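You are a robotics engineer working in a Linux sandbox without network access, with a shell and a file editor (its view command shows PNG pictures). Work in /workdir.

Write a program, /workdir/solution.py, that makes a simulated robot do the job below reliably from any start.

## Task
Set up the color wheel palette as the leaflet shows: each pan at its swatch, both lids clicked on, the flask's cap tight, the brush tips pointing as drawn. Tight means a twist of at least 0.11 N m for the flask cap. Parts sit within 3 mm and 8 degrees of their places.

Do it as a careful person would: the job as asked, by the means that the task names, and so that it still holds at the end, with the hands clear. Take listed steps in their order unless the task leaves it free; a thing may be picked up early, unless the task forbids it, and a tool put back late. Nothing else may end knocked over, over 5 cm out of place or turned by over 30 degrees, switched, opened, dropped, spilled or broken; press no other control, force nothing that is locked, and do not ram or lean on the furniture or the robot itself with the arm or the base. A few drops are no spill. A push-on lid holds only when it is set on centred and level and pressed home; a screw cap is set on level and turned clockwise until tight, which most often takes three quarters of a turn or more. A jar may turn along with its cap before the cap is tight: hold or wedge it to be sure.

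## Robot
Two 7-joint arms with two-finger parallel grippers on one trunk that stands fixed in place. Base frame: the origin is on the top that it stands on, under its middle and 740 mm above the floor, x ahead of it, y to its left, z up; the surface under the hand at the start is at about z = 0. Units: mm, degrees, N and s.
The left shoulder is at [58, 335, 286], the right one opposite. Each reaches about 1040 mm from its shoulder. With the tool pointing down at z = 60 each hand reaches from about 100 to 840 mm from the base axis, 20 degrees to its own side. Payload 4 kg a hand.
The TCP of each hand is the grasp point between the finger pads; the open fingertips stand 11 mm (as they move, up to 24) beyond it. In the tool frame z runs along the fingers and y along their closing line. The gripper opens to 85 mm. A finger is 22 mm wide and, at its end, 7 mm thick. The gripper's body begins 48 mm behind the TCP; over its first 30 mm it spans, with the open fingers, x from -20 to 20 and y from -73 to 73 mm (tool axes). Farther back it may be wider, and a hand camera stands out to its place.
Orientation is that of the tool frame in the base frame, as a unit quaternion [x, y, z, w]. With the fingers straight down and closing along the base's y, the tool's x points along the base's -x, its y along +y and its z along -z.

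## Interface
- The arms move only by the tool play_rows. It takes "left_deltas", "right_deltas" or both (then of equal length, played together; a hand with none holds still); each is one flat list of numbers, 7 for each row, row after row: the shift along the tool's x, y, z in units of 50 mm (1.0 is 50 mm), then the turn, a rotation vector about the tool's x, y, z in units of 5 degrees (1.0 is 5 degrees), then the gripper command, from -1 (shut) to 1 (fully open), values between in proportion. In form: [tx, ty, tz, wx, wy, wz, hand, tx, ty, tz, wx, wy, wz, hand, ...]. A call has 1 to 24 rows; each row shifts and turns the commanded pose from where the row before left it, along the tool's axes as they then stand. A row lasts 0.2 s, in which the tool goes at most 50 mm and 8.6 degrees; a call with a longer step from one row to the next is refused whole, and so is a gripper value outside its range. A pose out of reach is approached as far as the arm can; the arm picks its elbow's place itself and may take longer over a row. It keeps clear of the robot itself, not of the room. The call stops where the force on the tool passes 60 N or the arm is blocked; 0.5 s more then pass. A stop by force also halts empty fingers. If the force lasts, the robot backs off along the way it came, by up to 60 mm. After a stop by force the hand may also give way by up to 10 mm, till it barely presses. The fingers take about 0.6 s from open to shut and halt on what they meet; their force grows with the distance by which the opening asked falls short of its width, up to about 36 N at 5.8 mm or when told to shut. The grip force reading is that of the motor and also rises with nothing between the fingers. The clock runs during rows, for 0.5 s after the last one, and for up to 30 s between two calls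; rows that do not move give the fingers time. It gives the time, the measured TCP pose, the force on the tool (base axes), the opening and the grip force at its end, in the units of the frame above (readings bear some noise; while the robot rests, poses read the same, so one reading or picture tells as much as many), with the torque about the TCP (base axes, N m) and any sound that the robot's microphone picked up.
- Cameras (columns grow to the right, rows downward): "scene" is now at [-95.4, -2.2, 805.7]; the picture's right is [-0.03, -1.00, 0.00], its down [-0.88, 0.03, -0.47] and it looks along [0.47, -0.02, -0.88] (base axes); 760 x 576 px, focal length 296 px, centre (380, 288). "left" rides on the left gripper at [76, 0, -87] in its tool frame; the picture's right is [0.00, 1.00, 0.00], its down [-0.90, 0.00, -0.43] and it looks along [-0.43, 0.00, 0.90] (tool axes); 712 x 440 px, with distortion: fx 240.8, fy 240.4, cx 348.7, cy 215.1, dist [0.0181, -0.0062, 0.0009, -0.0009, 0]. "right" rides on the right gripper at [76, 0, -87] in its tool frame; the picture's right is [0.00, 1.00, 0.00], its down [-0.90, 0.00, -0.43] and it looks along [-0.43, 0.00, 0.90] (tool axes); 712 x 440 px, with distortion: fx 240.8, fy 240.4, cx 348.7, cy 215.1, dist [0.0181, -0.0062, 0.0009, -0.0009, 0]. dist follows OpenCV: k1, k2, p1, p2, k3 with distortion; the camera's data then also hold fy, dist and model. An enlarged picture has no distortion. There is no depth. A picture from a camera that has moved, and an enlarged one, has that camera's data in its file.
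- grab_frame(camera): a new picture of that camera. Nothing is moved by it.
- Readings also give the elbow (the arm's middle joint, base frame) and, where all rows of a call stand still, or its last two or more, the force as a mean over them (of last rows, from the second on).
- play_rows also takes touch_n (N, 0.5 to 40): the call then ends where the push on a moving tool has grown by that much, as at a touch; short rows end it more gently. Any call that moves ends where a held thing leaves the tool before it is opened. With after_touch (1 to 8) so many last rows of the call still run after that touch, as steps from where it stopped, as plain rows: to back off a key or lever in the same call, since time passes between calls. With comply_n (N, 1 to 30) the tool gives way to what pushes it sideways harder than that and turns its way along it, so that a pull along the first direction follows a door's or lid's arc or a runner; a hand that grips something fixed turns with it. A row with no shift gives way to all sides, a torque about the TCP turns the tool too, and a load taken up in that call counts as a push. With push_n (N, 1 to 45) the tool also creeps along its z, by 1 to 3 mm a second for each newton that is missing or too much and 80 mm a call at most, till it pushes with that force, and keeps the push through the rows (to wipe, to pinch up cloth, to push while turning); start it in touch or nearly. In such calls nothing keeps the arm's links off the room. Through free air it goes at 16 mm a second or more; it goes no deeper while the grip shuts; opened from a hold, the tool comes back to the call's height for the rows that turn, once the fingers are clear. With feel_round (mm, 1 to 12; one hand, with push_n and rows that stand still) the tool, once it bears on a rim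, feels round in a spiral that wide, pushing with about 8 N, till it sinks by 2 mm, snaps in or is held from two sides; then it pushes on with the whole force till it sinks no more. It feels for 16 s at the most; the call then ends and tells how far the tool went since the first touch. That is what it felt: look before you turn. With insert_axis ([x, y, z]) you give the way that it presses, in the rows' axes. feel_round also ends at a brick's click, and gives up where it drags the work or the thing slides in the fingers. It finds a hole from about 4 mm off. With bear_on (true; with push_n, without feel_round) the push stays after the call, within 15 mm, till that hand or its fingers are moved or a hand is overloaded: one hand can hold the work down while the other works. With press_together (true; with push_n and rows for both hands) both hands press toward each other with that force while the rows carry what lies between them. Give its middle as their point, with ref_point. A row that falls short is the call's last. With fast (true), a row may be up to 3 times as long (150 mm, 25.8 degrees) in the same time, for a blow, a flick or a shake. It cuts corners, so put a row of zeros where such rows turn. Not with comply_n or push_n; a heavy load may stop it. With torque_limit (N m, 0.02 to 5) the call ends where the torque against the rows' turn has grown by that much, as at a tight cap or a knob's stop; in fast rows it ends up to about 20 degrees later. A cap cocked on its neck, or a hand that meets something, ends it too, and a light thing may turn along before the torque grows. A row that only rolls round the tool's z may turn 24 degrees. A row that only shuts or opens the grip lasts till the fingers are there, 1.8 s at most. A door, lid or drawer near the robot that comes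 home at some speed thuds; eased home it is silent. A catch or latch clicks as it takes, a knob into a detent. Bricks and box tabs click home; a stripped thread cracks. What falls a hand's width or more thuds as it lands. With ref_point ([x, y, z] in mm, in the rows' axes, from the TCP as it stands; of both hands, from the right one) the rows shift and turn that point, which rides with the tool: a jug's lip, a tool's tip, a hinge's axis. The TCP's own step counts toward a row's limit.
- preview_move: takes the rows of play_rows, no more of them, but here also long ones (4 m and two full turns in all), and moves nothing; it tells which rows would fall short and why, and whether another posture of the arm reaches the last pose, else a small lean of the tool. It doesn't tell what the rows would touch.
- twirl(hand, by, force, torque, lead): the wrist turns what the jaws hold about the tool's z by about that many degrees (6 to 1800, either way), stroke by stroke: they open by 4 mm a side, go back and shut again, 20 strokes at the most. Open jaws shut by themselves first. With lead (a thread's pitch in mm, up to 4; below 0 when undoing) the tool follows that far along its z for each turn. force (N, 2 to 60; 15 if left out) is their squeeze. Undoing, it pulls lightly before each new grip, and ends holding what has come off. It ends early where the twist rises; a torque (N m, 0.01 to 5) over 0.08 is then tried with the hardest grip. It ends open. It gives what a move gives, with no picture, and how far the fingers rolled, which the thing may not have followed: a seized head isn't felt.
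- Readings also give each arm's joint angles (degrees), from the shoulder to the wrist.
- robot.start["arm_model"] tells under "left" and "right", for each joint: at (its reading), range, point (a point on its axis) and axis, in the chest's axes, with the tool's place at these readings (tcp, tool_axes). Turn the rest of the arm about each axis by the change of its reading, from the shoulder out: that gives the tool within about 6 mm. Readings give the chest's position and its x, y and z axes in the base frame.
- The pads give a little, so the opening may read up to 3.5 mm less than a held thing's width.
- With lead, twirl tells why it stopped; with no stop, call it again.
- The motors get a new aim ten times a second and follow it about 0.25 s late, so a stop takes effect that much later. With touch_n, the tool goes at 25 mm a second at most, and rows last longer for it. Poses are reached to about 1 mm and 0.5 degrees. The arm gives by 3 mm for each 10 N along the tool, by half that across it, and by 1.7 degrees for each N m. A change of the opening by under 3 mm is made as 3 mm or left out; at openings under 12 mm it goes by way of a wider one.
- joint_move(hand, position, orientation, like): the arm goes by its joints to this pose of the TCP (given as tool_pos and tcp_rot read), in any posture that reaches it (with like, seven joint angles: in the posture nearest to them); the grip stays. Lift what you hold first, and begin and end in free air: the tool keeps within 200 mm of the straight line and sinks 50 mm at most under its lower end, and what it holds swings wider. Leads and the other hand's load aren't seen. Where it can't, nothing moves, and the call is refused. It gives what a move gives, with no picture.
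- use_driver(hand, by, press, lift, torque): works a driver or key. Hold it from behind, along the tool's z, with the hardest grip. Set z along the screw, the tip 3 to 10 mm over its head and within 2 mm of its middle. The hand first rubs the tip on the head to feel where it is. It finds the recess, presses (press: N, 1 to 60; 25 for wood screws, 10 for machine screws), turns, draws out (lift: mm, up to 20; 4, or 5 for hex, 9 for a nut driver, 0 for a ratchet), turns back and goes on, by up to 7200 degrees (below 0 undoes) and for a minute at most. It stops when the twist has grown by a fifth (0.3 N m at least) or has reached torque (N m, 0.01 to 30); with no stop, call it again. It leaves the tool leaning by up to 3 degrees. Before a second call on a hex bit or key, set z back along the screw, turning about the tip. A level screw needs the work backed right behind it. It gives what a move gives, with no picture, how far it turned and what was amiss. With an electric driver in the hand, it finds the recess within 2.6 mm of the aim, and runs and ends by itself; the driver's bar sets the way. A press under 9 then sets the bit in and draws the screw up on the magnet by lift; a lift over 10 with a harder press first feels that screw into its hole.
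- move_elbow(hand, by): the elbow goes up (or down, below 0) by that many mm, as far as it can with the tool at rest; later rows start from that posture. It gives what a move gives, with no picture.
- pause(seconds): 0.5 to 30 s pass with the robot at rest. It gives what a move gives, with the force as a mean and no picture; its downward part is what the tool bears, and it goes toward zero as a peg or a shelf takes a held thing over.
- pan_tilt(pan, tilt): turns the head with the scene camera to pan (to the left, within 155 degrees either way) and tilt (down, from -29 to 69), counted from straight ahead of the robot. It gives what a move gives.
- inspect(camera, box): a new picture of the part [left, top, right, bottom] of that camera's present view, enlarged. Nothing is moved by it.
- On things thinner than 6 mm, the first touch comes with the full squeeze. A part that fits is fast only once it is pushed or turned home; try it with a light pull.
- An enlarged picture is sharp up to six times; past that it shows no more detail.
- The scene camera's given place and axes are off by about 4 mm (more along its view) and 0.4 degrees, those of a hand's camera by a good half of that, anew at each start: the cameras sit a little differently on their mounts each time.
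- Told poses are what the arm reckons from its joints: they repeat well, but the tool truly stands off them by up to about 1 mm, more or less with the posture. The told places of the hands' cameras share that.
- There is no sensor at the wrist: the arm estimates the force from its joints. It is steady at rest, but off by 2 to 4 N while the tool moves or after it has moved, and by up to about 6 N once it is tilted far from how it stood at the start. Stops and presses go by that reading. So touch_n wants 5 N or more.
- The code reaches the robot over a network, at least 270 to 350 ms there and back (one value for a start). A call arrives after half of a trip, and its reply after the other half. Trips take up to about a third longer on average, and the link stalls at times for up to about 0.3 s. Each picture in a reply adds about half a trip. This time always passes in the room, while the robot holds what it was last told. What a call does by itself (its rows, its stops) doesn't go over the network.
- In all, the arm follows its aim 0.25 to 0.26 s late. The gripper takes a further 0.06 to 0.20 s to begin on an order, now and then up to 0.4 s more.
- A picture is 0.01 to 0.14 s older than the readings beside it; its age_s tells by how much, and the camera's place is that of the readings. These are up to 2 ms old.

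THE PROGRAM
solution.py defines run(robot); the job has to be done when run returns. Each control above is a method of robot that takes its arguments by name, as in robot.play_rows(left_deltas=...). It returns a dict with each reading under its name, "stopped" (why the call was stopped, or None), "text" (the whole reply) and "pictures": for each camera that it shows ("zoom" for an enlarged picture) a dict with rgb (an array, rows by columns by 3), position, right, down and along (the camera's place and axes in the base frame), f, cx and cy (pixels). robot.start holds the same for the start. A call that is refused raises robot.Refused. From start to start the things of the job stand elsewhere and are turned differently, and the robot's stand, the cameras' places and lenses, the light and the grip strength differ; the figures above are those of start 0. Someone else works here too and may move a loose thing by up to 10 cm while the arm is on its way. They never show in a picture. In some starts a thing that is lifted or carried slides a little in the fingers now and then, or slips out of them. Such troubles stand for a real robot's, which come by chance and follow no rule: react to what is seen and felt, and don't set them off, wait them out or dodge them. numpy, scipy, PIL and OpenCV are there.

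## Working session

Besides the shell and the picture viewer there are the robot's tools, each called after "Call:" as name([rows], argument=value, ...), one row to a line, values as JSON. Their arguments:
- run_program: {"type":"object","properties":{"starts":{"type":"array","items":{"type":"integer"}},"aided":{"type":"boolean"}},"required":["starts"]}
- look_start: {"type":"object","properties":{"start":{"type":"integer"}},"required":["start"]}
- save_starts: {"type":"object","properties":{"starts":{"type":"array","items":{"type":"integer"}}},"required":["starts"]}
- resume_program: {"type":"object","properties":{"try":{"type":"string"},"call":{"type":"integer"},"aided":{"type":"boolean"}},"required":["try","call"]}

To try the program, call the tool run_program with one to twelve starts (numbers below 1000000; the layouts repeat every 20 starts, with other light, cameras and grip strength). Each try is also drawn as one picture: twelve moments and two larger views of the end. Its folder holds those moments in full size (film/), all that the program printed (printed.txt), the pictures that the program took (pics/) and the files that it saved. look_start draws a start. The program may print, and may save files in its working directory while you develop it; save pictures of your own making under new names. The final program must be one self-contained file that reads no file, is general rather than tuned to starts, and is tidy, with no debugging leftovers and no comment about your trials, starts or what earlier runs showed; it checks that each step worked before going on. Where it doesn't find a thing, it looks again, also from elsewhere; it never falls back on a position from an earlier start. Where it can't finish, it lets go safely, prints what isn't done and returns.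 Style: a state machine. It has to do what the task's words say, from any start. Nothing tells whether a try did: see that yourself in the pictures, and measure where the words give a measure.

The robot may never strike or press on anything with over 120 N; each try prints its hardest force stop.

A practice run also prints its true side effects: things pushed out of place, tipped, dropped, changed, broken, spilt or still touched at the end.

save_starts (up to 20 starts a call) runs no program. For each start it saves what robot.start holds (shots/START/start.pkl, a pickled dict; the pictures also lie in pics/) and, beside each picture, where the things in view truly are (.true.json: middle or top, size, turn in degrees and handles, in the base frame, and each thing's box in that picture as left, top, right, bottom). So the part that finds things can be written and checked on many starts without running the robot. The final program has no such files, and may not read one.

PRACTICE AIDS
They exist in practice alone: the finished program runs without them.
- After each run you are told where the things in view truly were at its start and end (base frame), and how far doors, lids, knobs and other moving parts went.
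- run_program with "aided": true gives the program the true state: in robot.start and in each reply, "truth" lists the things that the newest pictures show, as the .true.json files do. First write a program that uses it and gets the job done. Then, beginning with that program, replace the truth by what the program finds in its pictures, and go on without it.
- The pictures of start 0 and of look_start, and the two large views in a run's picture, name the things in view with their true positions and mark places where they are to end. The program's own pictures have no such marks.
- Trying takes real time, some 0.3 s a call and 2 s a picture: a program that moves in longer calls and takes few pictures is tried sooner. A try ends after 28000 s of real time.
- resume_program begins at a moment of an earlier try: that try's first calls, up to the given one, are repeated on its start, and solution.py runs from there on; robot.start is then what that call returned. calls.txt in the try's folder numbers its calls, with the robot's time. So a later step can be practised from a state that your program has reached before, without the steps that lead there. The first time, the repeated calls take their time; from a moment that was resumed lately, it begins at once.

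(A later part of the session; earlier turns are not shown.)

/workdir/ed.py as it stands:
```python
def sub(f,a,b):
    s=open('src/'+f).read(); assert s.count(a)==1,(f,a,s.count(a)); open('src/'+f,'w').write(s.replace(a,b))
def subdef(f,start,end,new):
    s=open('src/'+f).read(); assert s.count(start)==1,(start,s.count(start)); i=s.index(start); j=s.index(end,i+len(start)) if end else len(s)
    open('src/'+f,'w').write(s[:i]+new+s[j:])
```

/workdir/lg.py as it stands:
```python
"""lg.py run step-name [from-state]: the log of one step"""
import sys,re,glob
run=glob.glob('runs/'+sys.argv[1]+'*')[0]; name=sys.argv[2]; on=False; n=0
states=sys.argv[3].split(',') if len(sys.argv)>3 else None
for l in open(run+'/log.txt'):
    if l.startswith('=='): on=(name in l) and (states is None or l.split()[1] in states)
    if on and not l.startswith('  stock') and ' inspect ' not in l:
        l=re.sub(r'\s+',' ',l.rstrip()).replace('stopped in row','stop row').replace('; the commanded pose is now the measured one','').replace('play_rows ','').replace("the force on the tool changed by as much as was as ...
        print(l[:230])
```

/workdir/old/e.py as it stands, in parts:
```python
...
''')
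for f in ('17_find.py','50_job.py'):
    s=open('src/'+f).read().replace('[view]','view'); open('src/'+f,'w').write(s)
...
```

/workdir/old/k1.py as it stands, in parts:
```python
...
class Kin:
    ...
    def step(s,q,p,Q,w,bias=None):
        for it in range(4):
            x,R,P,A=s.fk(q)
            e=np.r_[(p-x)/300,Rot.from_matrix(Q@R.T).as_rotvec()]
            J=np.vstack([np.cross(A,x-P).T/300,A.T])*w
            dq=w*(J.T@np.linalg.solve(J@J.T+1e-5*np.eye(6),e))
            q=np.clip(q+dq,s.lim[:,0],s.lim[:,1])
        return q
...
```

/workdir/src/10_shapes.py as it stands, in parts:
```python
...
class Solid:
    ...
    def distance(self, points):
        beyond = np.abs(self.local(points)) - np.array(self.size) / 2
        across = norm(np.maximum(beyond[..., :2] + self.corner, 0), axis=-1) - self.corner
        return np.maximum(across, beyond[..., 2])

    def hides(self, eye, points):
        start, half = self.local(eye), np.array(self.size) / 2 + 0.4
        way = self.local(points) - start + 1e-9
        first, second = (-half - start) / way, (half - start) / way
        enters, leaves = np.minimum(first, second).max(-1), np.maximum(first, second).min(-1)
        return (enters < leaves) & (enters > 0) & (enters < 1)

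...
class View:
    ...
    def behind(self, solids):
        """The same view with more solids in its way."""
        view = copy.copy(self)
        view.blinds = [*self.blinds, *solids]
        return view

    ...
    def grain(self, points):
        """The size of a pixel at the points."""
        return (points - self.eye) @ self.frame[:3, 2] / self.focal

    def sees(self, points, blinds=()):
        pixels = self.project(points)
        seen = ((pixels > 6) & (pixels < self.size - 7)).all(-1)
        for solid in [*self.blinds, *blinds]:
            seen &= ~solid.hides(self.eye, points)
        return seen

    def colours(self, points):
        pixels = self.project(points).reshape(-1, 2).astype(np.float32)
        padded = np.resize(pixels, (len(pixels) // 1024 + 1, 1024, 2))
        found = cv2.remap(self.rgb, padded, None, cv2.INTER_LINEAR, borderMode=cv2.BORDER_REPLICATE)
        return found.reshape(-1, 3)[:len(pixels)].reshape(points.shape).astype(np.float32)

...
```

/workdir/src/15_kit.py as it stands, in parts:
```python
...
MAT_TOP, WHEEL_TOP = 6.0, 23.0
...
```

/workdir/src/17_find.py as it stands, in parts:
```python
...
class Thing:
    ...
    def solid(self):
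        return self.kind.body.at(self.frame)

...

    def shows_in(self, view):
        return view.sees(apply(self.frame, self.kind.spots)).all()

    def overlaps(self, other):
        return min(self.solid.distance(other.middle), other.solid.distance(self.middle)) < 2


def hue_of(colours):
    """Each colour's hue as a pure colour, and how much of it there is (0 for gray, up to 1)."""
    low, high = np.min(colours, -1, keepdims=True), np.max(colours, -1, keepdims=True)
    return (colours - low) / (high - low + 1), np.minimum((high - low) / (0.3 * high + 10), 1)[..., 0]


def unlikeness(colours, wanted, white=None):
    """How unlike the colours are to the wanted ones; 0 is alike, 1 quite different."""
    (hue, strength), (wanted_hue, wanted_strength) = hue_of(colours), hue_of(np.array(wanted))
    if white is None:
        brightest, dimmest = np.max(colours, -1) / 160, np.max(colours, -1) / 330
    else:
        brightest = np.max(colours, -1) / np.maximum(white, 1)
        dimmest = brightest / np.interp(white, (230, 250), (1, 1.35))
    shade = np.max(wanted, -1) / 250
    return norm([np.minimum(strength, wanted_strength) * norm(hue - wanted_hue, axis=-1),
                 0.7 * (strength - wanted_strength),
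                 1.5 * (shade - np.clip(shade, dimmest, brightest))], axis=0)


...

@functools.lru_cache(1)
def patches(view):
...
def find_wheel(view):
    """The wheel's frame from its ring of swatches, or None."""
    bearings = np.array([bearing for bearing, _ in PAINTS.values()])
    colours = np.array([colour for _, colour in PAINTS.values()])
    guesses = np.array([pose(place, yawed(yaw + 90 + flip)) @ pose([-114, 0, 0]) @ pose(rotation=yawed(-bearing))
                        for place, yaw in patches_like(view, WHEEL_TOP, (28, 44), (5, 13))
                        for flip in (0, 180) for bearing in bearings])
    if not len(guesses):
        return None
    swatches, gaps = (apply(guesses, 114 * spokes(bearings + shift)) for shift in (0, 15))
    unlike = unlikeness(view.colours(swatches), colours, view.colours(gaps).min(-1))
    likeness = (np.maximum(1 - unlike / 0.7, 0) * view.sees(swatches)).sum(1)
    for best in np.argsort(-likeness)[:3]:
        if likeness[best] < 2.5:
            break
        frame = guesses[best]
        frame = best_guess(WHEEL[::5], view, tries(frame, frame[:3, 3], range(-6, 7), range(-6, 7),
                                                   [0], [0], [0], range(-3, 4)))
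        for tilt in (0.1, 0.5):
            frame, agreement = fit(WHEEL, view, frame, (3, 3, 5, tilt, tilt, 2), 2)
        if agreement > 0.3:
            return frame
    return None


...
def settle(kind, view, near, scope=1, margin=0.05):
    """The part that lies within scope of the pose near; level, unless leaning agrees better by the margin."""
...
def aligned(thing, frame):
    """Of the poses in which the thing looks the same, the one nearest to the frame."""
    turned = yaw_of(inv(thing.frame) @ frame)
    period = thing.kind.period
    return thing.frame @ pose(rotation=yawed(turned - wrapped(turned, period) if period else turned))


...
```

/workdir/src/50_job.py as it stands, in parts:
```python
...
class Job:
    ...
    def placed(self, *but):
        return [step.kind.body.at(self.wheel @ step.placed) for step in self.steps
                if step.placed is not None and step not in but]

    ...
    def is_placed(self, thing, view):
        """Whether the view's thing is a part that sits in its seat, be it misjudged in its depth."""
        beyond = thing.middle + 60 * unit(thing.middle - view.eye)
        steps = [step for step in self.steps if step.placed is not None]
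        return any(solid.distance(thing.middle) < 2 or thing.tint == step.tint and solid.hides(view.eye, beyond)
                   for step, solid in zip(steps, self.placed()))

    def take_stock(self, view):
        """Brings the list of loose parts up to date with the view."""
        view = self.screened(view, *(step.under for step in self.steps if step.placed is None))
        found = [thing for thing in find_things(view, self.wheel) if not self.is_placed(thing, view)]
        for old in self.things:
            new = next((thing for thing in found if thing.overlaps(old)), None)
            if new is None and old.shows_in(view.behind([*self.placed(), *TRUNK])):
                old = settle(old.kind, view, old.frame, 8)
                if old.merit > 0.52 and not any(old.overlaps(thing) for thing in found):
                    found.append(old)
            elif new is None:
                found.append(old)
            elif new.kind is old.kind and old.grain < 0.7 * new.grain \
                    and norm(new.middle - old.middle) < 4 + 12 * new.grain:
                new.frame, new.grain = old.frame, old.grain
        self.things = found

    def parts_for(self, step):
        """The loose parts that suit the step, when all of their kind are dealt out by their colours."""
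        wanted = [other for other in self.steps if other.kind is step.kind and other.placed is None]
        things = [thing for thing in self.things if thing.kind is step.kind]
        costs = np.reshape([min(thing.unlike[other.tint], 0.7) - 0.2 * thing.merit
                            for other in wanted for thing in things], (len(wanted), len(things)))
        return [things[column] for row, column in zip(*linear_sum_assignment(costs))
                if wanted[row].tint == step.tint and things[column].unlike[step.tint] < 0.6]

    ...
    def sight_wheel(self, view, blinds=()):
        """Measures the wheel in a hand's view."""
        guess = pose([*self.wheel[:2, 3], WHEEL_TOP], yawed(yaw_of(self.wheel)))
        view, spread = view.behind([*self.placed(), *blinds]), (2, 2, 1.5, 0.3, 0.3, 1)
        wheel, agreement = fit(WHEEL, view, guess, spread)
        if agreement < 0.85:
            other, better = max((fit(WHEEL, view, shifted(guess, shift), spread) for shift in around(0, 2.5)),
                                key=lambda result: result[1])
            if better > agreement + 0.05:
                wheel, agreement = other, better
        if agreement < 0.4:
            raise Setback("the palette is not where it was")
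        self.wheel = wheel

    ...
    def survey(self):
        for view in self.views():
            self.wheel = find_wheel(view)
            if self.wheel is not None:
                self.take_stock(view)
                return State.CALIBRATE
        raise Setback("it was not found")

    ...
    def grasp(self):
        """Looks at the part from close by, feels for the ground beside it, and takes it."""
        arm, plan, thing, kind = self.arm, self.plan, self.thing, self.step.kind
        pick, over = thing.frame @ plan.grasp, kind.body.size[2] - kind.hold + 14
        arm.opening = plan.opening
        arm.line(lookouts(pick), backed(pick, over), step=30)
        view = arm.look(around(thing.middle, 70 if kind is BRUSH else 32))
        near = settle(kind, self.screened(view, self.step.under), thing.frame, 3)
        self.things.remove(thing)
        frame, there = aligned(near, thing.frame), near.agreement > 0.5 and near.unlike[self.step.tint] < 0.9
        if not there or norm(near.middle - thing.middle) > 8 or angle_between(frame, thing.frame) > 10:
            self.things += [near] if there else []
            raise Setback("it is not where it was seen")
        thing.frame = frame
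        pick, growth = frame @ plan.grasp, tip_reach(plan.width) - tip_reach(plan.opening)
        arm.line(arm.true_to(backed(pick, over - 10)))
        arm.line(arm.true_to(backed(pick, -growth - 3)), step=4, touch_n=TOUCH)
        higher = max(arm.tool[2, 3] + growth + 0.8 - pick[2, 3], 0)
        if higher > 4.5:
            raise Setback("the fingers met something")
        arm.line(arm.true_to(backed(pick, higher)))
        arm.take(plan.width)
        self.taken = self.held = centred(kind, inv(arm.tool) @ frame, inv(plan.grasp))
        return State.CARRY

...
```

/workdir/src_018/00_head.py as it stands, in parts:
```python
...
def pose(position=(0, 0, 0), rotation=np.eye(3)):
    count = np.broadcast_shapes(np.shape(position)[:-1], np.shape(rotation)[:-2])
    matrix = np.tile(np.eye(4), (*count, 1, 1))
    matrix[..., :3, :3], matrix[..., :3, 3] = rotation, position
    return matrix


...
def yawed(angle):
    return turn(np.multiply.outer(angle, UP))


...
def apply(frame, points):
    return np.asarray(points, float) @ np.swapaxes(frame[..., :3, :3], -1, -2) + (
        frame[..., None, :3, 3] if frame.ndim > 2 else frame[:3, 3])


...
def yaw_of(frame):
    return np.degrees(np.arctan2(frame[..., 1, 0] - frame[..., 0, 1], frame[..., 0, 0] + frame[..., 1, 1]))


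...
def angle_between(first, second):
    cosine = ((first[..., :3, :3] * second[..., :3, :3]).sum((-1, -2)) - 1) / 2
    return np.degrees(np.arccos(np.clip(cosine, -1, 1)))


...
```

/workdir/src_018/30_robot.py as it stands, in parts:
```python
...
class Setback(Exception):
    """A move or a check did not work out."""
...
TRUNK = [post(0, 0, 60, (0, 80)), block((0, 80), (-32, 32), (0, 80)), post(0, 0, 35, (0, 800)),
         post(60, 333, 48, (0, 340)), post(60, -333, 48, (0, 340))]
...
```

```bash
cd /workdir; cat > t1.py <<'EOF'
from ed import *
subdef('17_find.py','def unlikeness(','@functools.lru_cache(1)','''def unlikeness(colours, wanted, whites=(160, 330)):
    """How unlike the colours are to the wanted ones, when white lies in that range; 0 is alike, 1 quite different."""
    (hue, strength), (wanted_hue, wanted_strength) = hue_of(colours), hue_of(np.array(wanted))
    brightest, dimmest = (np.max(colours, -1) / np.maximum(white, 1) for white in whites)
    shade = np.max(wanted, -1) / 250
    return norm([np.minimum(strength, wanted_strength) * norm(hue - wanted_hue, axis=-1),
                 0.7 * (strength - wanted_strength),
                 1.5 * (shade - np.clip(shade, dimmest, brightest))], axis=0)


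def unlike_paint(colours, paints, white):
    """The unlikeness of colours beside a white; where that is at its limit, the paints may be washed out by glare."""
    unlike = []
    for gain in np.linspace(1, 1.75, 6):
        bright = gain * np.array(paints)
        washed = np.minimum(bright + 0.4 * np.maximum(bright.max(-1, keepdims=True) - 255, 0), 255)
        unlike.append(unlikeness(colours, washed, [white] * 2) + (gain - 1) * np.interp(white, (235, 252), (1.5, 0.2)))
    return np.min(unlike, 0)


def as_thing(kind, view, frame, agreement=1.0, percentile=50):
    """The part with its colour judged; a high percentile leaves out what lies in shadow."""
    spots, whites = (apply(frame, points) for points in (kind.spots, kind.whites))
    seen, wanted = view.sees(spots), list(kind.tints.values())
    colour = np.percentile(view.colours(spots[seen] if seen.any() else spots), percentile, axis=0)
    unlike = (unlike_paint(colour, wanted, np.percentile(view.colours(whites).max(1), 70)) if len(whites)
              else unlikeness(colour, wanted))
    return Thing(kind, frame, agreement, dict(zip(kind.tints, unlike)), float(view.grain(frame[:3, 3])))


''')
sub('17_find.py','unlike = unlikeness(view.colours(swatches), colours, view.colours(gaps).min(-1))','unlike = unlike_paint(view.colours(swatches), colours, view.colours(gaps).min(-1))')
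sub('17_find.py','''    def shows_in(self, view):''','''    def pool(self, other):
        """Takes in the colour that another view gives it; the finer view counts more."""
        share = self.grain ** 2 / (self.grain ** 2 + other.grain ** 2)
        self.unlike = {tint: own + share * (other.unlike[tint] - own) for tint, own in self.unlike.items()}

    def shows_in(self, view):''')
subdef('50_job.py','''        for old in self.things:
            new = next''','    def parts_for','''        for old in self.things:
            new = next((thing for thing in found if thing.overlaps(old)), None)
            if new is None and not old.shows_in(view.behind([*self.placed(), *TRUNK])):
                found.append(old)
            elif new is None:
                new = settle(old.kind, view, old.frame, 8)
                if new.merit > 0.52 and not any(new.overlaps(thing) for thing in found):
                    found.append(new)
            if new and new.kind is old.kind and norm(new.middle - old.middle) < 4 + 12 * new.grain:
                new.pool(old)
                if old.grain < 0.7 * new.grain:
                    new.frame, new.grain = old.frame, old.grain
        self.things = found

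''')
subdef('50_job.py','''        self.things.remove(thing)
        frame, there''','''        pick, growth = frame''','''        if near.agreement < 0.5 or near.oddness > 0.7:
            self.things.remove(thing)
            raise Setback("it is not where it was seen")
        frame = aligned(near, thing.frame)
        stayed = norm(near.middle - thing.middle) < 8 and angle_between(frame, thing.frame) < 10
        thing.pool(near)
        thing.frame, thing.grain = frame, near.grain
        if not stayed or thing not in self.parts_for(self.step):
            raise Setback("it has another colour" if stayed else "it lies otherwise than it seemed")
        self.things.remove(thing)
''')
EOF
python t1.py && ./mk.sh dev.py; cat s1.py; python lg.py 019_start103 "flask's cap" | head -120
```

```text
"""find_things on the scene views of all runs, against the truth"""
from rp import *
import time, multiprocessing as mp
def one(run):
    out,truth=survey(run); k=[k for k in out if len(out[k])>=6][0]
    v=View(out[k]); t0=time.process_time(); w=find_wheel(v); T=find_things(v,w); s='%s %s n%d %.1fs'%(run[5:],k,len(T),time.process_time()-t0)
    from collections import Counter
    c=Counter(t.tint for t in T); want=Counter(st.tint for st in leaflet())
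    s+=' miss %s extra %s'%(dict(want-c),dict(c-want))
    for t in T:
        n=[x for x in truth if norm((t.middle-x['centre'])[:2])<22 and t.kind.name in x['name']]
        if n and t.kind is PAN and not any(x['name'].startswith(t.tint[:-4]) for x in n): s+=' WRONG %s/%s'%(t.tint,n[0]['name'])
    return s+' minmerit %.2f'%min(t.merit for t in T)
with mp.Pool(2) as P: print(*P.map(one,RUNS),sep='\n')
== SEARCH flask's cap (real 807 cpu 37)
 #390 r n2 p[289.9, 74.0, 161.8] F[-0.7, -1.7, -0.2] w44.8 t652
 #391 r n1 p[289.7, 74.1, 161.3] F[-0.4, -1.7, 0.0] w84.7 t653
 #392 joint_move r n0 p[349.6, -500.3, 280.0] F[-0.7, 0.4, -1.3] w84.7 t662
 #393 pan_tilt r n0 p[349.6, -500.3, 279.9] F[-0.7, 0.4, -1.3] w84.7 t664
 #394 grab_frame scene None
 wheel [284.33 84.19 18.55] yaw 0.7 tilt 0.1 agr 0.69
 wheel [284.09 84.11 19.09] yaw 0.8 tilt 0.5 agr 0.68
 find_wheel [284.09 84.11 19.09] yaw 0.8 tilt 0.5
== CHOOSE flask's cap (real 829 cpu 43)
== APPROACH flask's cap (real 829 cpu 43)
 plan right thing [ 341.63 -256.55 1.41] yaw 178.0 tilt 0.0 agr 0.95 odd 0.03 lean -0 w 28/42 spin 3 h 88 q [-43. 33. -80. 125. 40. 56. 138.]
 #401 joint_move r n0 p[341.2, -256.1, 164.1] F[-1.1, 0.5, -1.9] w84.7 t676
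 plan right thing [ 344.22 -268.82 6.82] yaw 18.1 tilt 0.0 agr 1.00 odd 0.06 lean -0 w 28/42 spin 13 h 88 q [-45. 32. -80. 125. 39. 56. 141.]
== GRASP flask's cap (real 837 cpu 44)
 #403 r n5 p[344.3, -268.8, 57.4] F[-2.5, 1.1, 0.2] w42.2 t679
 near [ 344.56 -268.42 5.57] yaw 17.9 tilt 0.0 agr 0.90 odd 0.11 moved [ 0.3 0.4 -1.2] 0.0
 #405 r n1 p[344.1, -268.6, 46.3] F[-0.8, 1.6, 0.9] w42.2 t681
 #406 r n5 {'touch_n': 7.0} p[344.6, -267.7, 28.4] F[-0.2, 0.7, 0.3] w42.2 t683
 #407 r n1 p[344.7, -269.1, 32.5] F[-0.5, 0.5, -0.4] w42.2 t684
 #408 r n1 p[344.6, -269.2, 32.5] F[-0.4, 0.4, -0.5] w28.1 t685
== CARRY flask's cap (real 843 cpu 44)
 #409 r n7 p[345.0, -269.4, 115.5] F[-1.0, 2.2, -1.8] w28.1 t688
 #410 r n16 p[285.3, 84.2, 115.7] F[-2.5, -0.3, 0.0] w28.1 t692
== SEAT flask's cap (real 849 cpu 44)
 held [-0.67 -0.17 26.54] dr [-0.1 -0.7 -0. ] d [-0.48 -0.17 -0.39] agr 0.98
 wheel [284.5 84.12 23.37] yaw 0.4 tilt 0.1 agr 0.14
 wheel [286.62 83.22 23.32] yaw 1.3 tilt 0.0 agr 0.10
 wheel [285.51 84.99 22.9 ] yaw 1.1 tilt 0.0 agr 0.11
 wheel [285.04 85.04 23.49] yaw 1.0 tilt 0.0 agr 0.11
 wheel [283.63 86.42 23.29] yaw 0.6 tilt 0.0 agr 0.10
 wheel [283.34 86.64 23.25] yaw 0.8 tilt 0.0 agr 0.09
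 wheel [282.13 86.12 23.17] yaw 0.3 tilt 0.0 agr 0.06
 wheel [281.77 83.39 22.88] yaw 1.1 tilt 0.0 agr 0.07
 wheel [282.27 82.76 22.58] yaw 1.1 tilt 0.0 agr 0.07
 wheel [282.82 80.61 23.5 ] yaw 0.8 tilt 0.1 agr 0.10
 wheel [284.53 82.89 23.31] yaw -0.0 tilt 0.1 agr 0.12
 wheel [285.4 82.17 23.37] yaw 0.3 tilt 0.0 agr 0.11
 wheel [286.49 83.17 23. ] yaw 1.1 tilt 0.0 agr 0.12
!! SETBACK SEAT the palette is not where it was
== RECOVER flask's cap (real 850 cpu 45)
 #412 r n1 p[285.5, 83.8, 115.8] F[-2.7, -0.5, -0.1] w28.1 t694
 #413 r n15 p[344.1, -268.6, 115.6] F[-0.9, 2.7, -0.7] w28.1 t698
 #414 r n1 p[344.0, -268.4, 115.8] F[-1.4, 3.0, -1.2] w28.1 t699
 #415 r n24 {'touch_n': 7.0} p[344.4, -268.3, 43.7] F[-0.9, 0.0, -0.2] w28.1 t704
 #416 r n7 {'touch_n': 7.0} p[343.9, -268.1, 32.2] F[-1.2, 1.3, 0.4] w28.1 t706 stop row 6 (right hand): TOUCH
 #417 r n1 p[344.0, -268.3, 32.2] F[-0.9, 1.0, -0.7] w35.0 t708
 #418 r n4 p[344.0, -269.1, 163.3] F[-0.4, -0.3, -2.5] w35.0 t709
 #419 r n1 p[344.0, -268.9, 162.9] F[-1.0, -0.3, -2.2] w85.1 t711
== SEARCH flask's cap (real 865 cpu 45)
 #420 joint_move r n0 p[375.3, -350.8, 220.1] F[-2.5, 0.3, -0.7] w85.1 t714
 find_wheel None
== CHOOSE flask's cap (real 875 cpu 48)
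== APPROACH flask's cap (real 875 cpu 48)
 plan right thing [ 343.75 -267.7 3.9 ] yaw 152.4 tilt 0.0 agr 1.00 odd 0.02 lean -0 w 28/42 spin -2 h 88 q [-45. 32. -80. 125. 40. 56. 94.]
 #425 joint_move r n0 p[343.6, -267.6, 163.9] F[-1.0, 1.2, -0.2] w85.1 t722
 plan right thing [ 343.75 -267.7 3.9 ] yaw 152.4 tilt 0.0 agr 0.99 odd 0.03 lean -0 w 28/42 spin -2 h 88 q [-45. 32. -80. 125. 40. 56. 94.]
== GRASP flask's cap (real 880 cpu 50)
 #427 r n5 p[343.8, -266.8, 54.6] F[-0.9, 0.5, 0.1] w42.6 t725
 near [ 344.07 -268.49 6.07] yaw 152.0 tilt 0.0 agr 0.72 odd 0.14 moved [ 0.3 -0.8 2.2] 0.0
 #429 r n1 p[344.3, -268.6, 46.9] F[-0.7, 1.0, 1.4] w42.6 t727
 #430 r n5 {'touch_n': 7.0} p[343.9, -268.1, 28.9] F[-1.3, 1.2, -0.7] w42.6 t729
 #431 r n1 p[343.9, -269.4, 33.9] F[-2.3, 0.7, -0.6] w42.6 t730
 #432 r n1 p[343.9, -269.2, 33.6] F[-2.4, 0.7, -0.6] w28.1 t732
== CARRY flask's cap (real 889 cpu 50)
 #433 r n7 p[344.0, -270.0, 115.8] F[-0.9, 2.3, -0.4] w28.1 t734
 #434 r n16 p[284.3, 85.2, 116.5] F[-0.9, 0.6, -2.0] w28.1 t738
== SEAT flask's cap (real 896 cpu 50)
 held [-0.47 0.18 27.32] dr [ 0.2 -0.5 0. ] d [-0.73 0.18 -0.21] agr 0.95
 wheel [283.73 84.47 23.31] yaw 0.9 tilt 0.1 agr 0.09
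 wheel [285.62 82.81 22.98] yaw 1.0 tilt 0.0 agr 0.09
 wheel [286.69 85.27 23.09] yaw 0.5 tilt 0.0 agr 0.03
 wheel [284.02 85.63 23.05] yaw 0.6 tilt 0.0 agr 0.08
 wheel [283.61 86.09 22.9 ] yaw 0.9 tilt 0.0 agr 0.08
 wheel [282.71 86.25 23.2 ] yaw 0.3 tilt 0.1 agr 0.09
 wheel [282.51 86.36 23.16] yaw 0.0 tilt 0.1 agr 0.12
 wheel [281.02 84.93 22.97] yaw 0.8 tilt 0.0 agr 0.07
 wheel [281.97 83.32 22.87] yaw 0.5 tilt 0.0 agr 0.05
 wheel [282.07 83.15 22.79] yaw 0.6 tilt 0.0 agr 0.05
 wheel [285.14 82.07 23.46] yaw 1.2 tilt 0.0 agr 0.12
 wheel [285.21 81.93 23.49] yaw 1.2 tilt 0.0 agr 0.13
 wheel [285.73 82.34 22.59] yaw 1.0 tilt 0.0 agr 0.12
!! SETBACK SEAT the palette is not where it was
== RECOVER flask's cap (real 898 cpu 50)
 #436 r n1 p[284.6, 84.8, 116.8] F[-0.5, 0.9, -1.6] w28.1 t740
 #437 r n15 p[343.6, -269.0, 115.6] F[-1.0, -0.8, -1.3] w28.1 t744
 #438 r n1 p[343.7, -268.7, 115.7] F[-1.0, -0.5, -0.9] w28.1 t745
 #439 r n24 {'touch_n': 7.0} p[344.5, -268.1, 43.2] F[-1.5, 0.7, -1.1] w28.1 t750
 #440 r n7 {'touch_n': 7.0} p[344.8, -268.1, 33.5] F[-0.8, 0.1, -0.5] w28.1 t752 stop row 6 (right hand): TOUCH
 #441 r n1 p[345.1, -268.1, 33.5] F[-0.4, 0.2, -1.0] w35.0 t754
 #442 r n4 p[343.9, -267.8, 162.4] F[-1.0, 0.5, -0.2] w35.0 t755
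 #443 r n1 p[344.1, -267.7, 162.1] F[-1.0, 0.6, 0.2] w85.1 t757
== SEARCH flask's cap (real 914 cpu 50)
 #444 joint_move r n0 p[375.1, -350.0, 219.9] F[-0.8, 2.1, -0.3] w85.1 t760
 find_wheel None
== CHOOSE flask's cap (real 920 cpu 51)
== APPROACH flask's cap (real 920 cpu 51)
 plan right thing [ 344.15 -266.51 3.06] yaw 150.9 tilt 0.0 agr 1.00 odd 0.03 lean -0 w 28/42 spin -0 h 88 q [-45. 33. -80. 125. 40. 56. 53.]
 #449 joint_move r n0 p[344.5, -266.0, 163.9] F[-0.7, 0.6, -1.1] w85.1 t767
 plan right thing [ 344.9 -267.7 5.78] yaw 60.0 tilt 0.0 agr 0.94 odd 0.06 lean -0 w 28/42 spin 1 h 88 q [-45. 32. -80. 125. 39. 56. 62.]
== GRASP flask's cap (real 925 cpu 53)
 #451 r n6 p[344.4, -268.3, 56.7] F[-1.1, 0.7, -0.8] w41.4 t771
 near [ 344.97 -267.46 5.6 ] yaw 59.3 tilt 0.0 agr 0.76 odd 0.21 moved [ 0.1 0.2 -0.2] 0.0
 #453 r n1 p[344.8, -267.3, 46.7] F[-1.0, 1.0, 0.3] w41.4 t773
 #454 r n5 {'touch_n': 7.0} p[345.2, -267.4, 28.7] F[0.4, 0.9, -0.6] w41.4 t774
 #455 r n1 p[345.1, -267.5, 33.2] F[-0.4, 0.5, -0.6] w41.4 t776
 #456 r n1 p[345.2, -267.5, 33.3] F[-0.5, 0.5, -0.5] w27.7 t778
== CARRY flask's cap (real 932 cpu 53)
 #457 r n7 p[345.0, -267.4, 115.7] F[-2.1, 1.1, -1.3] w27.7 t780
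 #458 r n16 p[284.2, 84.4, 115.5] F[-0.2, 0.6, -0.8] w27.7 t784
== SEAT flask's cap (real 939 cpu 53)
 held [-0.41 0.15 27.16] dr [ 0. -0.7 0. ] d [-0.53 0.15 -0.53] agr 0.85
 wheel [284.35 83.36 23.22] yaw 0.8 tilt 0.1 agr 0.12
 wheel [286.5 83.41 23.97] yaw 0.3 tilt 0.1 agr 0.15
 wheel [286.34 85.96 22.9 ] yaw 0.8 tilt 0.0 agr 0.08
 wheel [284.67 86.28 23.34] yaw 1.3 tilt 0.0 agr 0.11
 wheel [283.14 86.23 23.24] yaw 1.2 tilt 0.0 agr 0.12
 wheel [282.45 86.68 23.01] yaw 0.4 tilt 0.1 agr 0.12
 wheel [281.62 85.81 24.4 ] yaw 0.6 tilt 0.1 agr 0.10
 wheel [281.69 84.51 23.27] yaw 1.0 tilt 0.1 agr 0.11Traceback (most recent call last):
  File "/workdir/lg.py", line 9, in <module>
    print(l[:230])
    ~~~~~^^^^^^^^^
BrokenPipeError: [Errno 32] Broken pipe
```

```bash
cd /workdir; cat > t1.py <<'EOF'
from ed import *
sub('50_job.py','''            wheel = find_wheel(view)
            if wheel is not None and norm((wheel - self.wheel)[:2, 3]) > 2 + 20 * view.grain(wheel[:3, 3]) ** 2:
                self.wheel = pose([*wheel[:2, 3], WHEEL_TOP], yawed(yaw_of(wheel)))
            self.take_stock(view)''','''            self.take_stock(view)''')
sub('50_job.py','''        if agreement < 0.4:
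            raise Setback("the palette''','''        if agreement < 0.4:
            self.uncalibrated = [self.arm]
            raise Setback("the palette''')
sub('50_job.py','''        return any(solid.distance(thing.middle) < 2 or thing.tint == step.tint and solid.hides(view.eye, beyond)
''','''        return any(solid.distance(thing.middle) < (8 if thing.kind is step.kind else 2)
                   or thing.tint == step.tint and solid.hides(view.eye, beyond)
''')
EOF
python t1.py; for a in "102 gray" "107 orange" "107 gray" "105 ochre"; do set -- $a; echo "---- $a"; python lg.py 019_start$1 "$2" CARRY,SEAT,RECOVER,SEARCH,APPROACH | grep -v "^ wheel" | cut -c1-170 | head -34; done
```

```text
---- 102 gray
== APPROACH gray pan (real 481 cpu 21)
 plan left thing [444.6 355.59 4.92] yaw 8.3 tilt 0.0 agr 1.00 odd 0.07 lean -0 w 20/34 spin 52 h 50 q [-48. 39. -69. 109. 42. 62. -46.]
 #220 l n3 p[416.1, 117.1, 163.0] F[0.0, -0.4, -1.4] w27.5 t345
 #221 l n1 p[416.2, 117.0, 162.7] F[-0.5, -1.6, 0.2] w85.2 t347
 #222 joint_move l n0 p[444.5, 355.5, 163.9] F[0.1, -1.5, 0.7] w85.2 t350
 plan left thing [444.73 355.34 5.06] yaw 8.3 tilt 0.0 agr 1.00 odd 0.05 lean -0 w 20/34 spin 52 h 50 q [-48. 39. -69. 109. 42. 62. -46.]
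== CARRY gray pan (real 495 cpu 22)
 #230 l n4 p[444.6, 355.6, 77.3] F[-0.8, -0.1, -0.4] w20.0 t360
 #231 l n12 p[425.0, 289.8, 77.5] F[0.2, 0.8, 0.6] w0.0 t362 stop row 5 (left hand): the held thing left the tool
!! SETBACK CARRY it slipped out of the fingers
== RECOVER gray pan (real 500 cpu 22)
 #232 l n1 p[424.9, 289.8, 77.5] F[0.4, 1.0, 0.6] w8.0 t363
 #233 l n3 p[424.8, 289.8, 163.7] F[-1.8, -0.3, -1.0] w8.0 t364
 #234 l n1 p[424.9, 289.7, 163.5] F[-1.6, -0.3, -0.6] w85.2 t366
== SEARCH gray pan (real 504 cpu 22)
 #235 joint_move l n0 p[375.0, 350.6, 219.9] F[0.7, 0.1, -0.4] w85.2 t376
 find_wheel None
== APPROACH gray pan (real 521 cpu 24)
 plan left thing [435.03 325.58 5.39] yaw 15.5 tilt 0.0 agr 1.00 odd 0.06 lean -0 w 20/34 spin 44 h 50 q [-45. 38. -70. 111. 41. 61. 122.]
 #240 joint_move l n0 p[435.1, 325.6, 164.0] F[-1.8, -0.6, 0.1] w85.2 t383
 plan left thing [435.05 325.2 4.95] yaw 15.5 tilt 0.0 agr 1.00 odd 0.04 lean -0 w 20/34 spin 44 h 50 q [-45. 38. -70. 111. 41. 61. 122.]
== CARRY gray pan (real 532 cpu 24)
 #248 l n4 p[434.6, 325.2, 77.8] F[0.0, 0.3, -0.8] w20.0 t393
 #249 l n10 p[385.5, 147.5, 78.1] F[0.1, 2.1, -0.7] w20.0 t396
== SEAT gray pan (real 536 cpu 24)
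 held [-0.36 0.56 28.05] dr [ 0. -0.1 -0.2] d [-0.71 0.56 0.06] agr 0.89
 off seat [ 0.22 -1.31 27.01] r[-0.2 0.3 0.2]
 #251 l n1 p[383.9, 148.3, 63.2] F[-1.1, 0.8, 1.1] w20.0 t397
 #252 l n3 p[384.9, 147.5, 59.0] F[-1.1, 1.1, 1.1] w20.0 t399
 held [ 0.15 0.41 27.86] dr [ 0.1 -0.2 0. ] d [-0.2 0.41 -0.13] agr 0.87
 off seat [-0.72 -1.13 8.06] r[-0.2 0.1 0.2]
 #254 l n1 p[384.3, 149.4, 63.5] F[-0.4, 0.7, -0.8] w20.0 t400
 #255 l n3 p[384.0, 148.4, 59.2] F[-0.8, 1.0, 1.1] w20.0 t402
 held [ 0.39 0.03 27.89] dr [ 0.1 -0.4 -0. ] d [ 0.03 0.03 -0.1 ] agr 0.93
---- 107 orange
== APPROACH orange pan (real 117 cpu 10)
 plan left thing [424.89 348.35 4.13] yaw 177.4 tilt 0.0 agr 1.00 odd 0.07 lean -0 w 20/34 spin -57 h 50 q [-50. 37. -71. 112. 41. 61. -37.]
 #42 l n3 p[339.4, 40.3, 164.0] F[-0.9, -0.8, -0.4] w27.5 t94
 #43 l n1 p[339.6, 40.2, 163.4] F[-1.2, -0.7, -0.1] w85.3 t95
 #44 joint_move l n0 p[424.7, 348.9, 163.9] F[-2.0, 0.3, -1.0] w85.3 t99
 plan left thing [425.29 346.71 4.84] yaw 177.4 tilt 0.0 agr 1.00 odd 0.02 lean -0 w 20/34 spin -57 h 50 q [-49. 37. -70. 112. 41. 61. -37.]
== CARRY orange pan (real 136 cpu 11)
 #52 l n4 p[425.2, 347.2, 78.8] F[-1.1, -0.1, -0.2] w0.0 t109 stop row 4 (left hand): the held thing left the tool
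!! SETBACK CARRY it slipped out of the fingers
== RECOVER orange pan (real 141 cpu 11)
 #53 l n1 p[425.3, 347.2, 78.6] F[-0.9, -0.3, -0.3] w8.1 t110
 #54 l n3 p[425.0, 347.4, 164.9] F[-0.5, 0.3, -0.7] w8.1 t112
 #55 l n1 p[425.1, 347.3, 164.4] F[-0.7, 0.2, -1.0] w84.8 t114
== SEARCH orange pan (real 144 cpu 11)
 #56 joint_move l n0 p[450.4, 250.3, 220.1] F[-1.1, -0.3, -0.4] w84.8 t122
 find_wheel None
== APPROACH orange pan (real 159 cpu 13)
 plan left thing [424.1 347.15 4.23] yaw 176.6 tilt 0.0 agr 1.00 odd 0.06 lean -0 w 32/46 spin -57 h 50 q [ -50. 37. -71. 113. 41. 61. -126.]
 #61 joint_move l n0 p[423.7, 346.7, 164.1] F[-1.8, -0.3, -0.6] w84.8 t128
 plan left thing [424.1 347.15 4.23] yaw 176.6 tilt 0.0 agr 0.98 odd 0.13 lean -0 w 32/46 spin -57 h 50 q [ -50. 37. -71. 113. 41. 61. -126.]
== CARRY orange pan (real 173 cpu 14)
 #69 l n4 p[424.1, 346.4, 77.2] F[0.0, -0.2, -0.5] w32.1 t139
 #70 l n14 p[384.2, 48.2, 77.2] F[-1.3, -0.3, -0.8] w32.1 t143
== SEAT orange pan (real 181 cpu 14)
 held [ 0.47 -0.41 27.52] dr [-0.1 -0.1 0.1] d [-0.06 -0.41 0.18] agr 1.00
 off seat [ 1.54 -1.18 26.64] r[ 0.1 -0.3 -0.2]
 #72 l n1 p[383.4, 46.5, 62.5] F[-0.4, 0.5, -0.3] w32.1 t144
 #73 l n3 p[383.8, 46.6, 58.9] F[-1.1, -0.8, -0.9] w32.1 t146
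 held [ 0.5 0.01 27.36] dr [-0.1 -0.1 0. ] d [-0.04 0.01 0.01] agr 1.00
 off seat [0.05 0.12 8.17] r[ 0.3 -0.1 -0.1]
 #75 l n10 {'touch_n': 7.0} p[384.1, 46.5, 51.7] F[-1.1, -0.7, -0.1] w31.6 t149 stop row 9 (left hand): TOUCH
 down [-0.25 -0.13 0.97] r[0.2 0.1 0. ]
 down [-0.25 -0.13 0.97] r[0.2 0.1 0. ]
---- 107 gray
== APPROACH gray pan (real 516 cpu 23)
 plan left thing [426.09 399.69 4.8 ] yaw 0.6 tilt 0.0 agr 1.00 odd 0.22 lean -0 w 20/34 spin 59 h 50 q [-57. 38. -70. 111. 41. 61. -32.]
 #229 l n3 p[415.5, 166.4, 163.4] F[-0.9, 1.0, 0.5] w26.5 t391
 #230 l n1 p[415.4, 166.2, 163.1] F[-0.9, 1.2, 0.4] w84.8 t392
 #231 joint_move l n0 p[426.1, 400.1, 164.3] F[-1.0, -0.7, -0.8] w84.8 t396
 plan left thing [426.09 399.69 4.8 ] yaw 0.6 tilt 0.0 agr 1.00 odd 0.24 lean -0 w 20/34 spin 59 h 50 q [-57. 38. -70. 111. 41. 61. -32.]
== CARRY gray pan (real 533 cpu 23)
 #239 l n4 p[425.6, 399.1, 78.5] F[-0.7, 1.0, -1.6] w20.0 t406
 #240 l n14 p[405.4, 299.9, 77.5] F[-1.6, 0.8, -0.7] w0.0 t409 stop row 8 (left hand): the held thing left the tool
!! SETBACK CARRY it slipped out of the fingers
== RECOVER gray pan (real 539 cpu 23)
 #241 l n1 p[405.4, 299.7, 77.5] F[-1.7, 1.6, -0.8] w8.1 t410
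 #242 l n3 p[405.2, 300.2, 164.2] F[-0.8, 1.1, -0.9] w8.1 t411
 #243 l n1 p[405.3, 300.1, 163.8] F[-0.8, 1.0, -1.4] w85.3 t413
== SEARCH gray pan (real 542 cpu 23)
 #244 joint_move l n0 p[450.2, 350.5, 219.7] F[-1.3, 0.7, -0.4] w85.3 t424
 find_wheel None
== APPROACH gray pan (real 557 cpu 26)
 plan left thing [412.58 327.64 4.96] yaw 21.8 tilt 0.0 agr 1.00 odd 0.26 lean -0 w 20/34 spin 38 h 50 q [-48. 36. -71. 115. 40. 60. 115.]
 #249 joint_move l n0 p[412.6, 327.5, 164.4] F[-2.6, 0.8, -0.5] w85.3 t430
 plan left thing [412.58 327.64 4.96] yaw 21.8 tilt 0.0 agr 1.00 odd 0.25 lean -0 w 20/34 spin 38 h 50 q [-48. 36. -71. 115. 40. 60. 115.]
== CARRY gray pan (real 567 cpu 26)
 #257 l n4 p[412.7, 328.3, 78.3] F[-1.3, 0.0, -1.3] w19.7 t441
 #258 l n9 p[383.5, 199.8, 78.2] F[-0.5, 0.7, -0.4] w19.7 t444
== SEAT gray pan (real 571 cpu 26)
 held [-0.13 0.67 28.66] dr [-0. 0.1 -0.3] d [-0.09 0.67 -0.07] agr 0.94
 off seat [-0.35 0.92 26.26] r[ 0.1 0.3 -0.1]
 #260 l n1 p[384.7, 199.6, 63.3] F[-1.3, 0.4, -0.5] w19.7 t445
 #261 l n3 p[384.3, 199.7, 59.2] F[-0.1, 0.4, -1.0] w19.7 t447
 held [-0.79 0.47 28.52] dr [-0.1 -0.1 0.1] d [-0.75 0.47 -0.21] agr 0.92
 off seat [ 0.43 -0.07 7.67] r[ 0. -0.5 -0.4]
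 #263 l n10 {'touch_n': 7.0} p[384.3, 199.2, 52.1] F[-1.2, 0.4, 1.2] w19.7 t450 stop row 8 (left hand): TOUCH
 down [-0.28 -0.42 0.56] r[-0.2 0. 0.1]
 down [-0.28 -0.42 0.56] r[-0.2 0. 0.1]
---- 105 ochre
== APPROACH ochre pan (real 170 cpu 12)
 plan left thing [213.11 155.96 3.4 ] yaw 7.9 tilt 0.0 agr 0.98 odd 0.06 lean 10 w 20/34 spin -38 h 50 q [-23. 35. -83. 126. 31. 58. 94.]
 #63 l n3 p[383.2, -153.2, 163.9] F[0.6, 0.2, -1.4] w27.8 t118
 #64 l n1 p[383.3, -153.5, 163.4] F[1.1, -0.1, -0.6] w85.1 t119
 #65 joint_move l n0 p[240.1, 159.8, 164.1] F[0.1, -1.4, 1.0] w85.1 t126
 plan left thing [210.42 160.51 5.56] yaw 7.7 tilt 0.0 agr 1.00 odd 0.05 lean 10 w 20/34 spin -38 h 50 q [-24. 34. -84. 127. 30. 57. 95.]
== CARRY ochre pan (real 189 cpu 13)
 #73 l n4 p[214.7, 161.1, 78.5] F[-0.7, -1.5, -0.2] w20.0 t137
 #74 l n16 p[417.3, -124.2, 78.6] F[0.1, -1.5, 0.0] w20.0 t141
== SEAT ochre pan (real 196 cpu 13)
 held [-0.73 -0.38 29.61] dr [-0. -0.7 0. ] d [ 0.29 -0.38 -0.09] agr 0.50
!! SETBACK SEAT it does not show in the fingers
== RECOVER ochre pan (real 198 cpu 14)
 #76 l n1 p[417.4, -124.8, 78.9] F[-0.6, 0.1, 0.5] w20.0 t142
 #77 l n15 p[213.3, 161.3, 78.8] F[0.8, -0.9, 0.1] w20.0 t146
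 #78 l n1 p[213.1, 160.7, 78.6] F[1.4, -1.4, -0.1] w20.0 t147
 #79 l n19 {'touch_n': 7.0} p[213.4, 160.1, 35.4] F[0.6, -0.8, 3.7] w20.0 t152 stop row 17 (left hand): TOUCH
 #80 l n1 p[213.4, 160.2, 35.4] F[0.8, -0.6, 2.7] w26.6 t153
 #81 l n4 p[213.2, 160.8, 162.6] F[0.4, -0.3, 0.3] w26.3 t155
 #82 l n1 p[213.5, 161.0, 162.9] F[0.2, -1.1, -0.4] w85.1 t156
== SEARCH ochre pan (real 212 cpu 14)
 #83 joint_move l n0 p[149.4, 150.2, 220.1] F[1.9, -0.4, -0.1] w85.1 t168
 find_wheel None
== APPROACH ochre pan (real 230 cpu 16)
 plan left thing [209.83 160.51 4.61] yaw 7.0 tilt 0.0 agr 1.00 odd 0.05 lean -10 w 32/46 spin -37 h 50 q [ 2. 32. -77. 124. 35. 64. -17.]
 #88 joint_move l n0 p[212.7, 133.0, 163.7] F[0.0, 0.4, 1.3] w85.1 t176
 plan left thing [209.83 160.51 4.61] yaw 7.0 tilt 0.0 agr 1.00 odd 0.05 lean -10 w 32/46 spin -37 h 50 q [ 2. 32. -77. 124. 35. 64. -17.]
== CARRY ochre pan (real 245 cpu 17)
 #96 l n4 p[209.0, 156.0, 78.3] F[0.2, -0.3, -0.1] w31.8 t186
 #97 l n15 p[414.1, -123.6, 78.2] F[1.3, 0.8, 0.9] w31.8 t190
== SEAT ochre pan (real 251 cpu 17)
 held [-0.21 -0.28 29.02] dr [ 0.1 -0.1 -0.2] d [-0.92 -0.28 -0.13] agr 0.93
 off seat [ 0.02 1.94 26.95] r[0.3 0. 0.3]
 #99 l n1 p[413.4, -125.0, 63.0] F[0.9, 0.5, 0.4] w31.8 t192
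```

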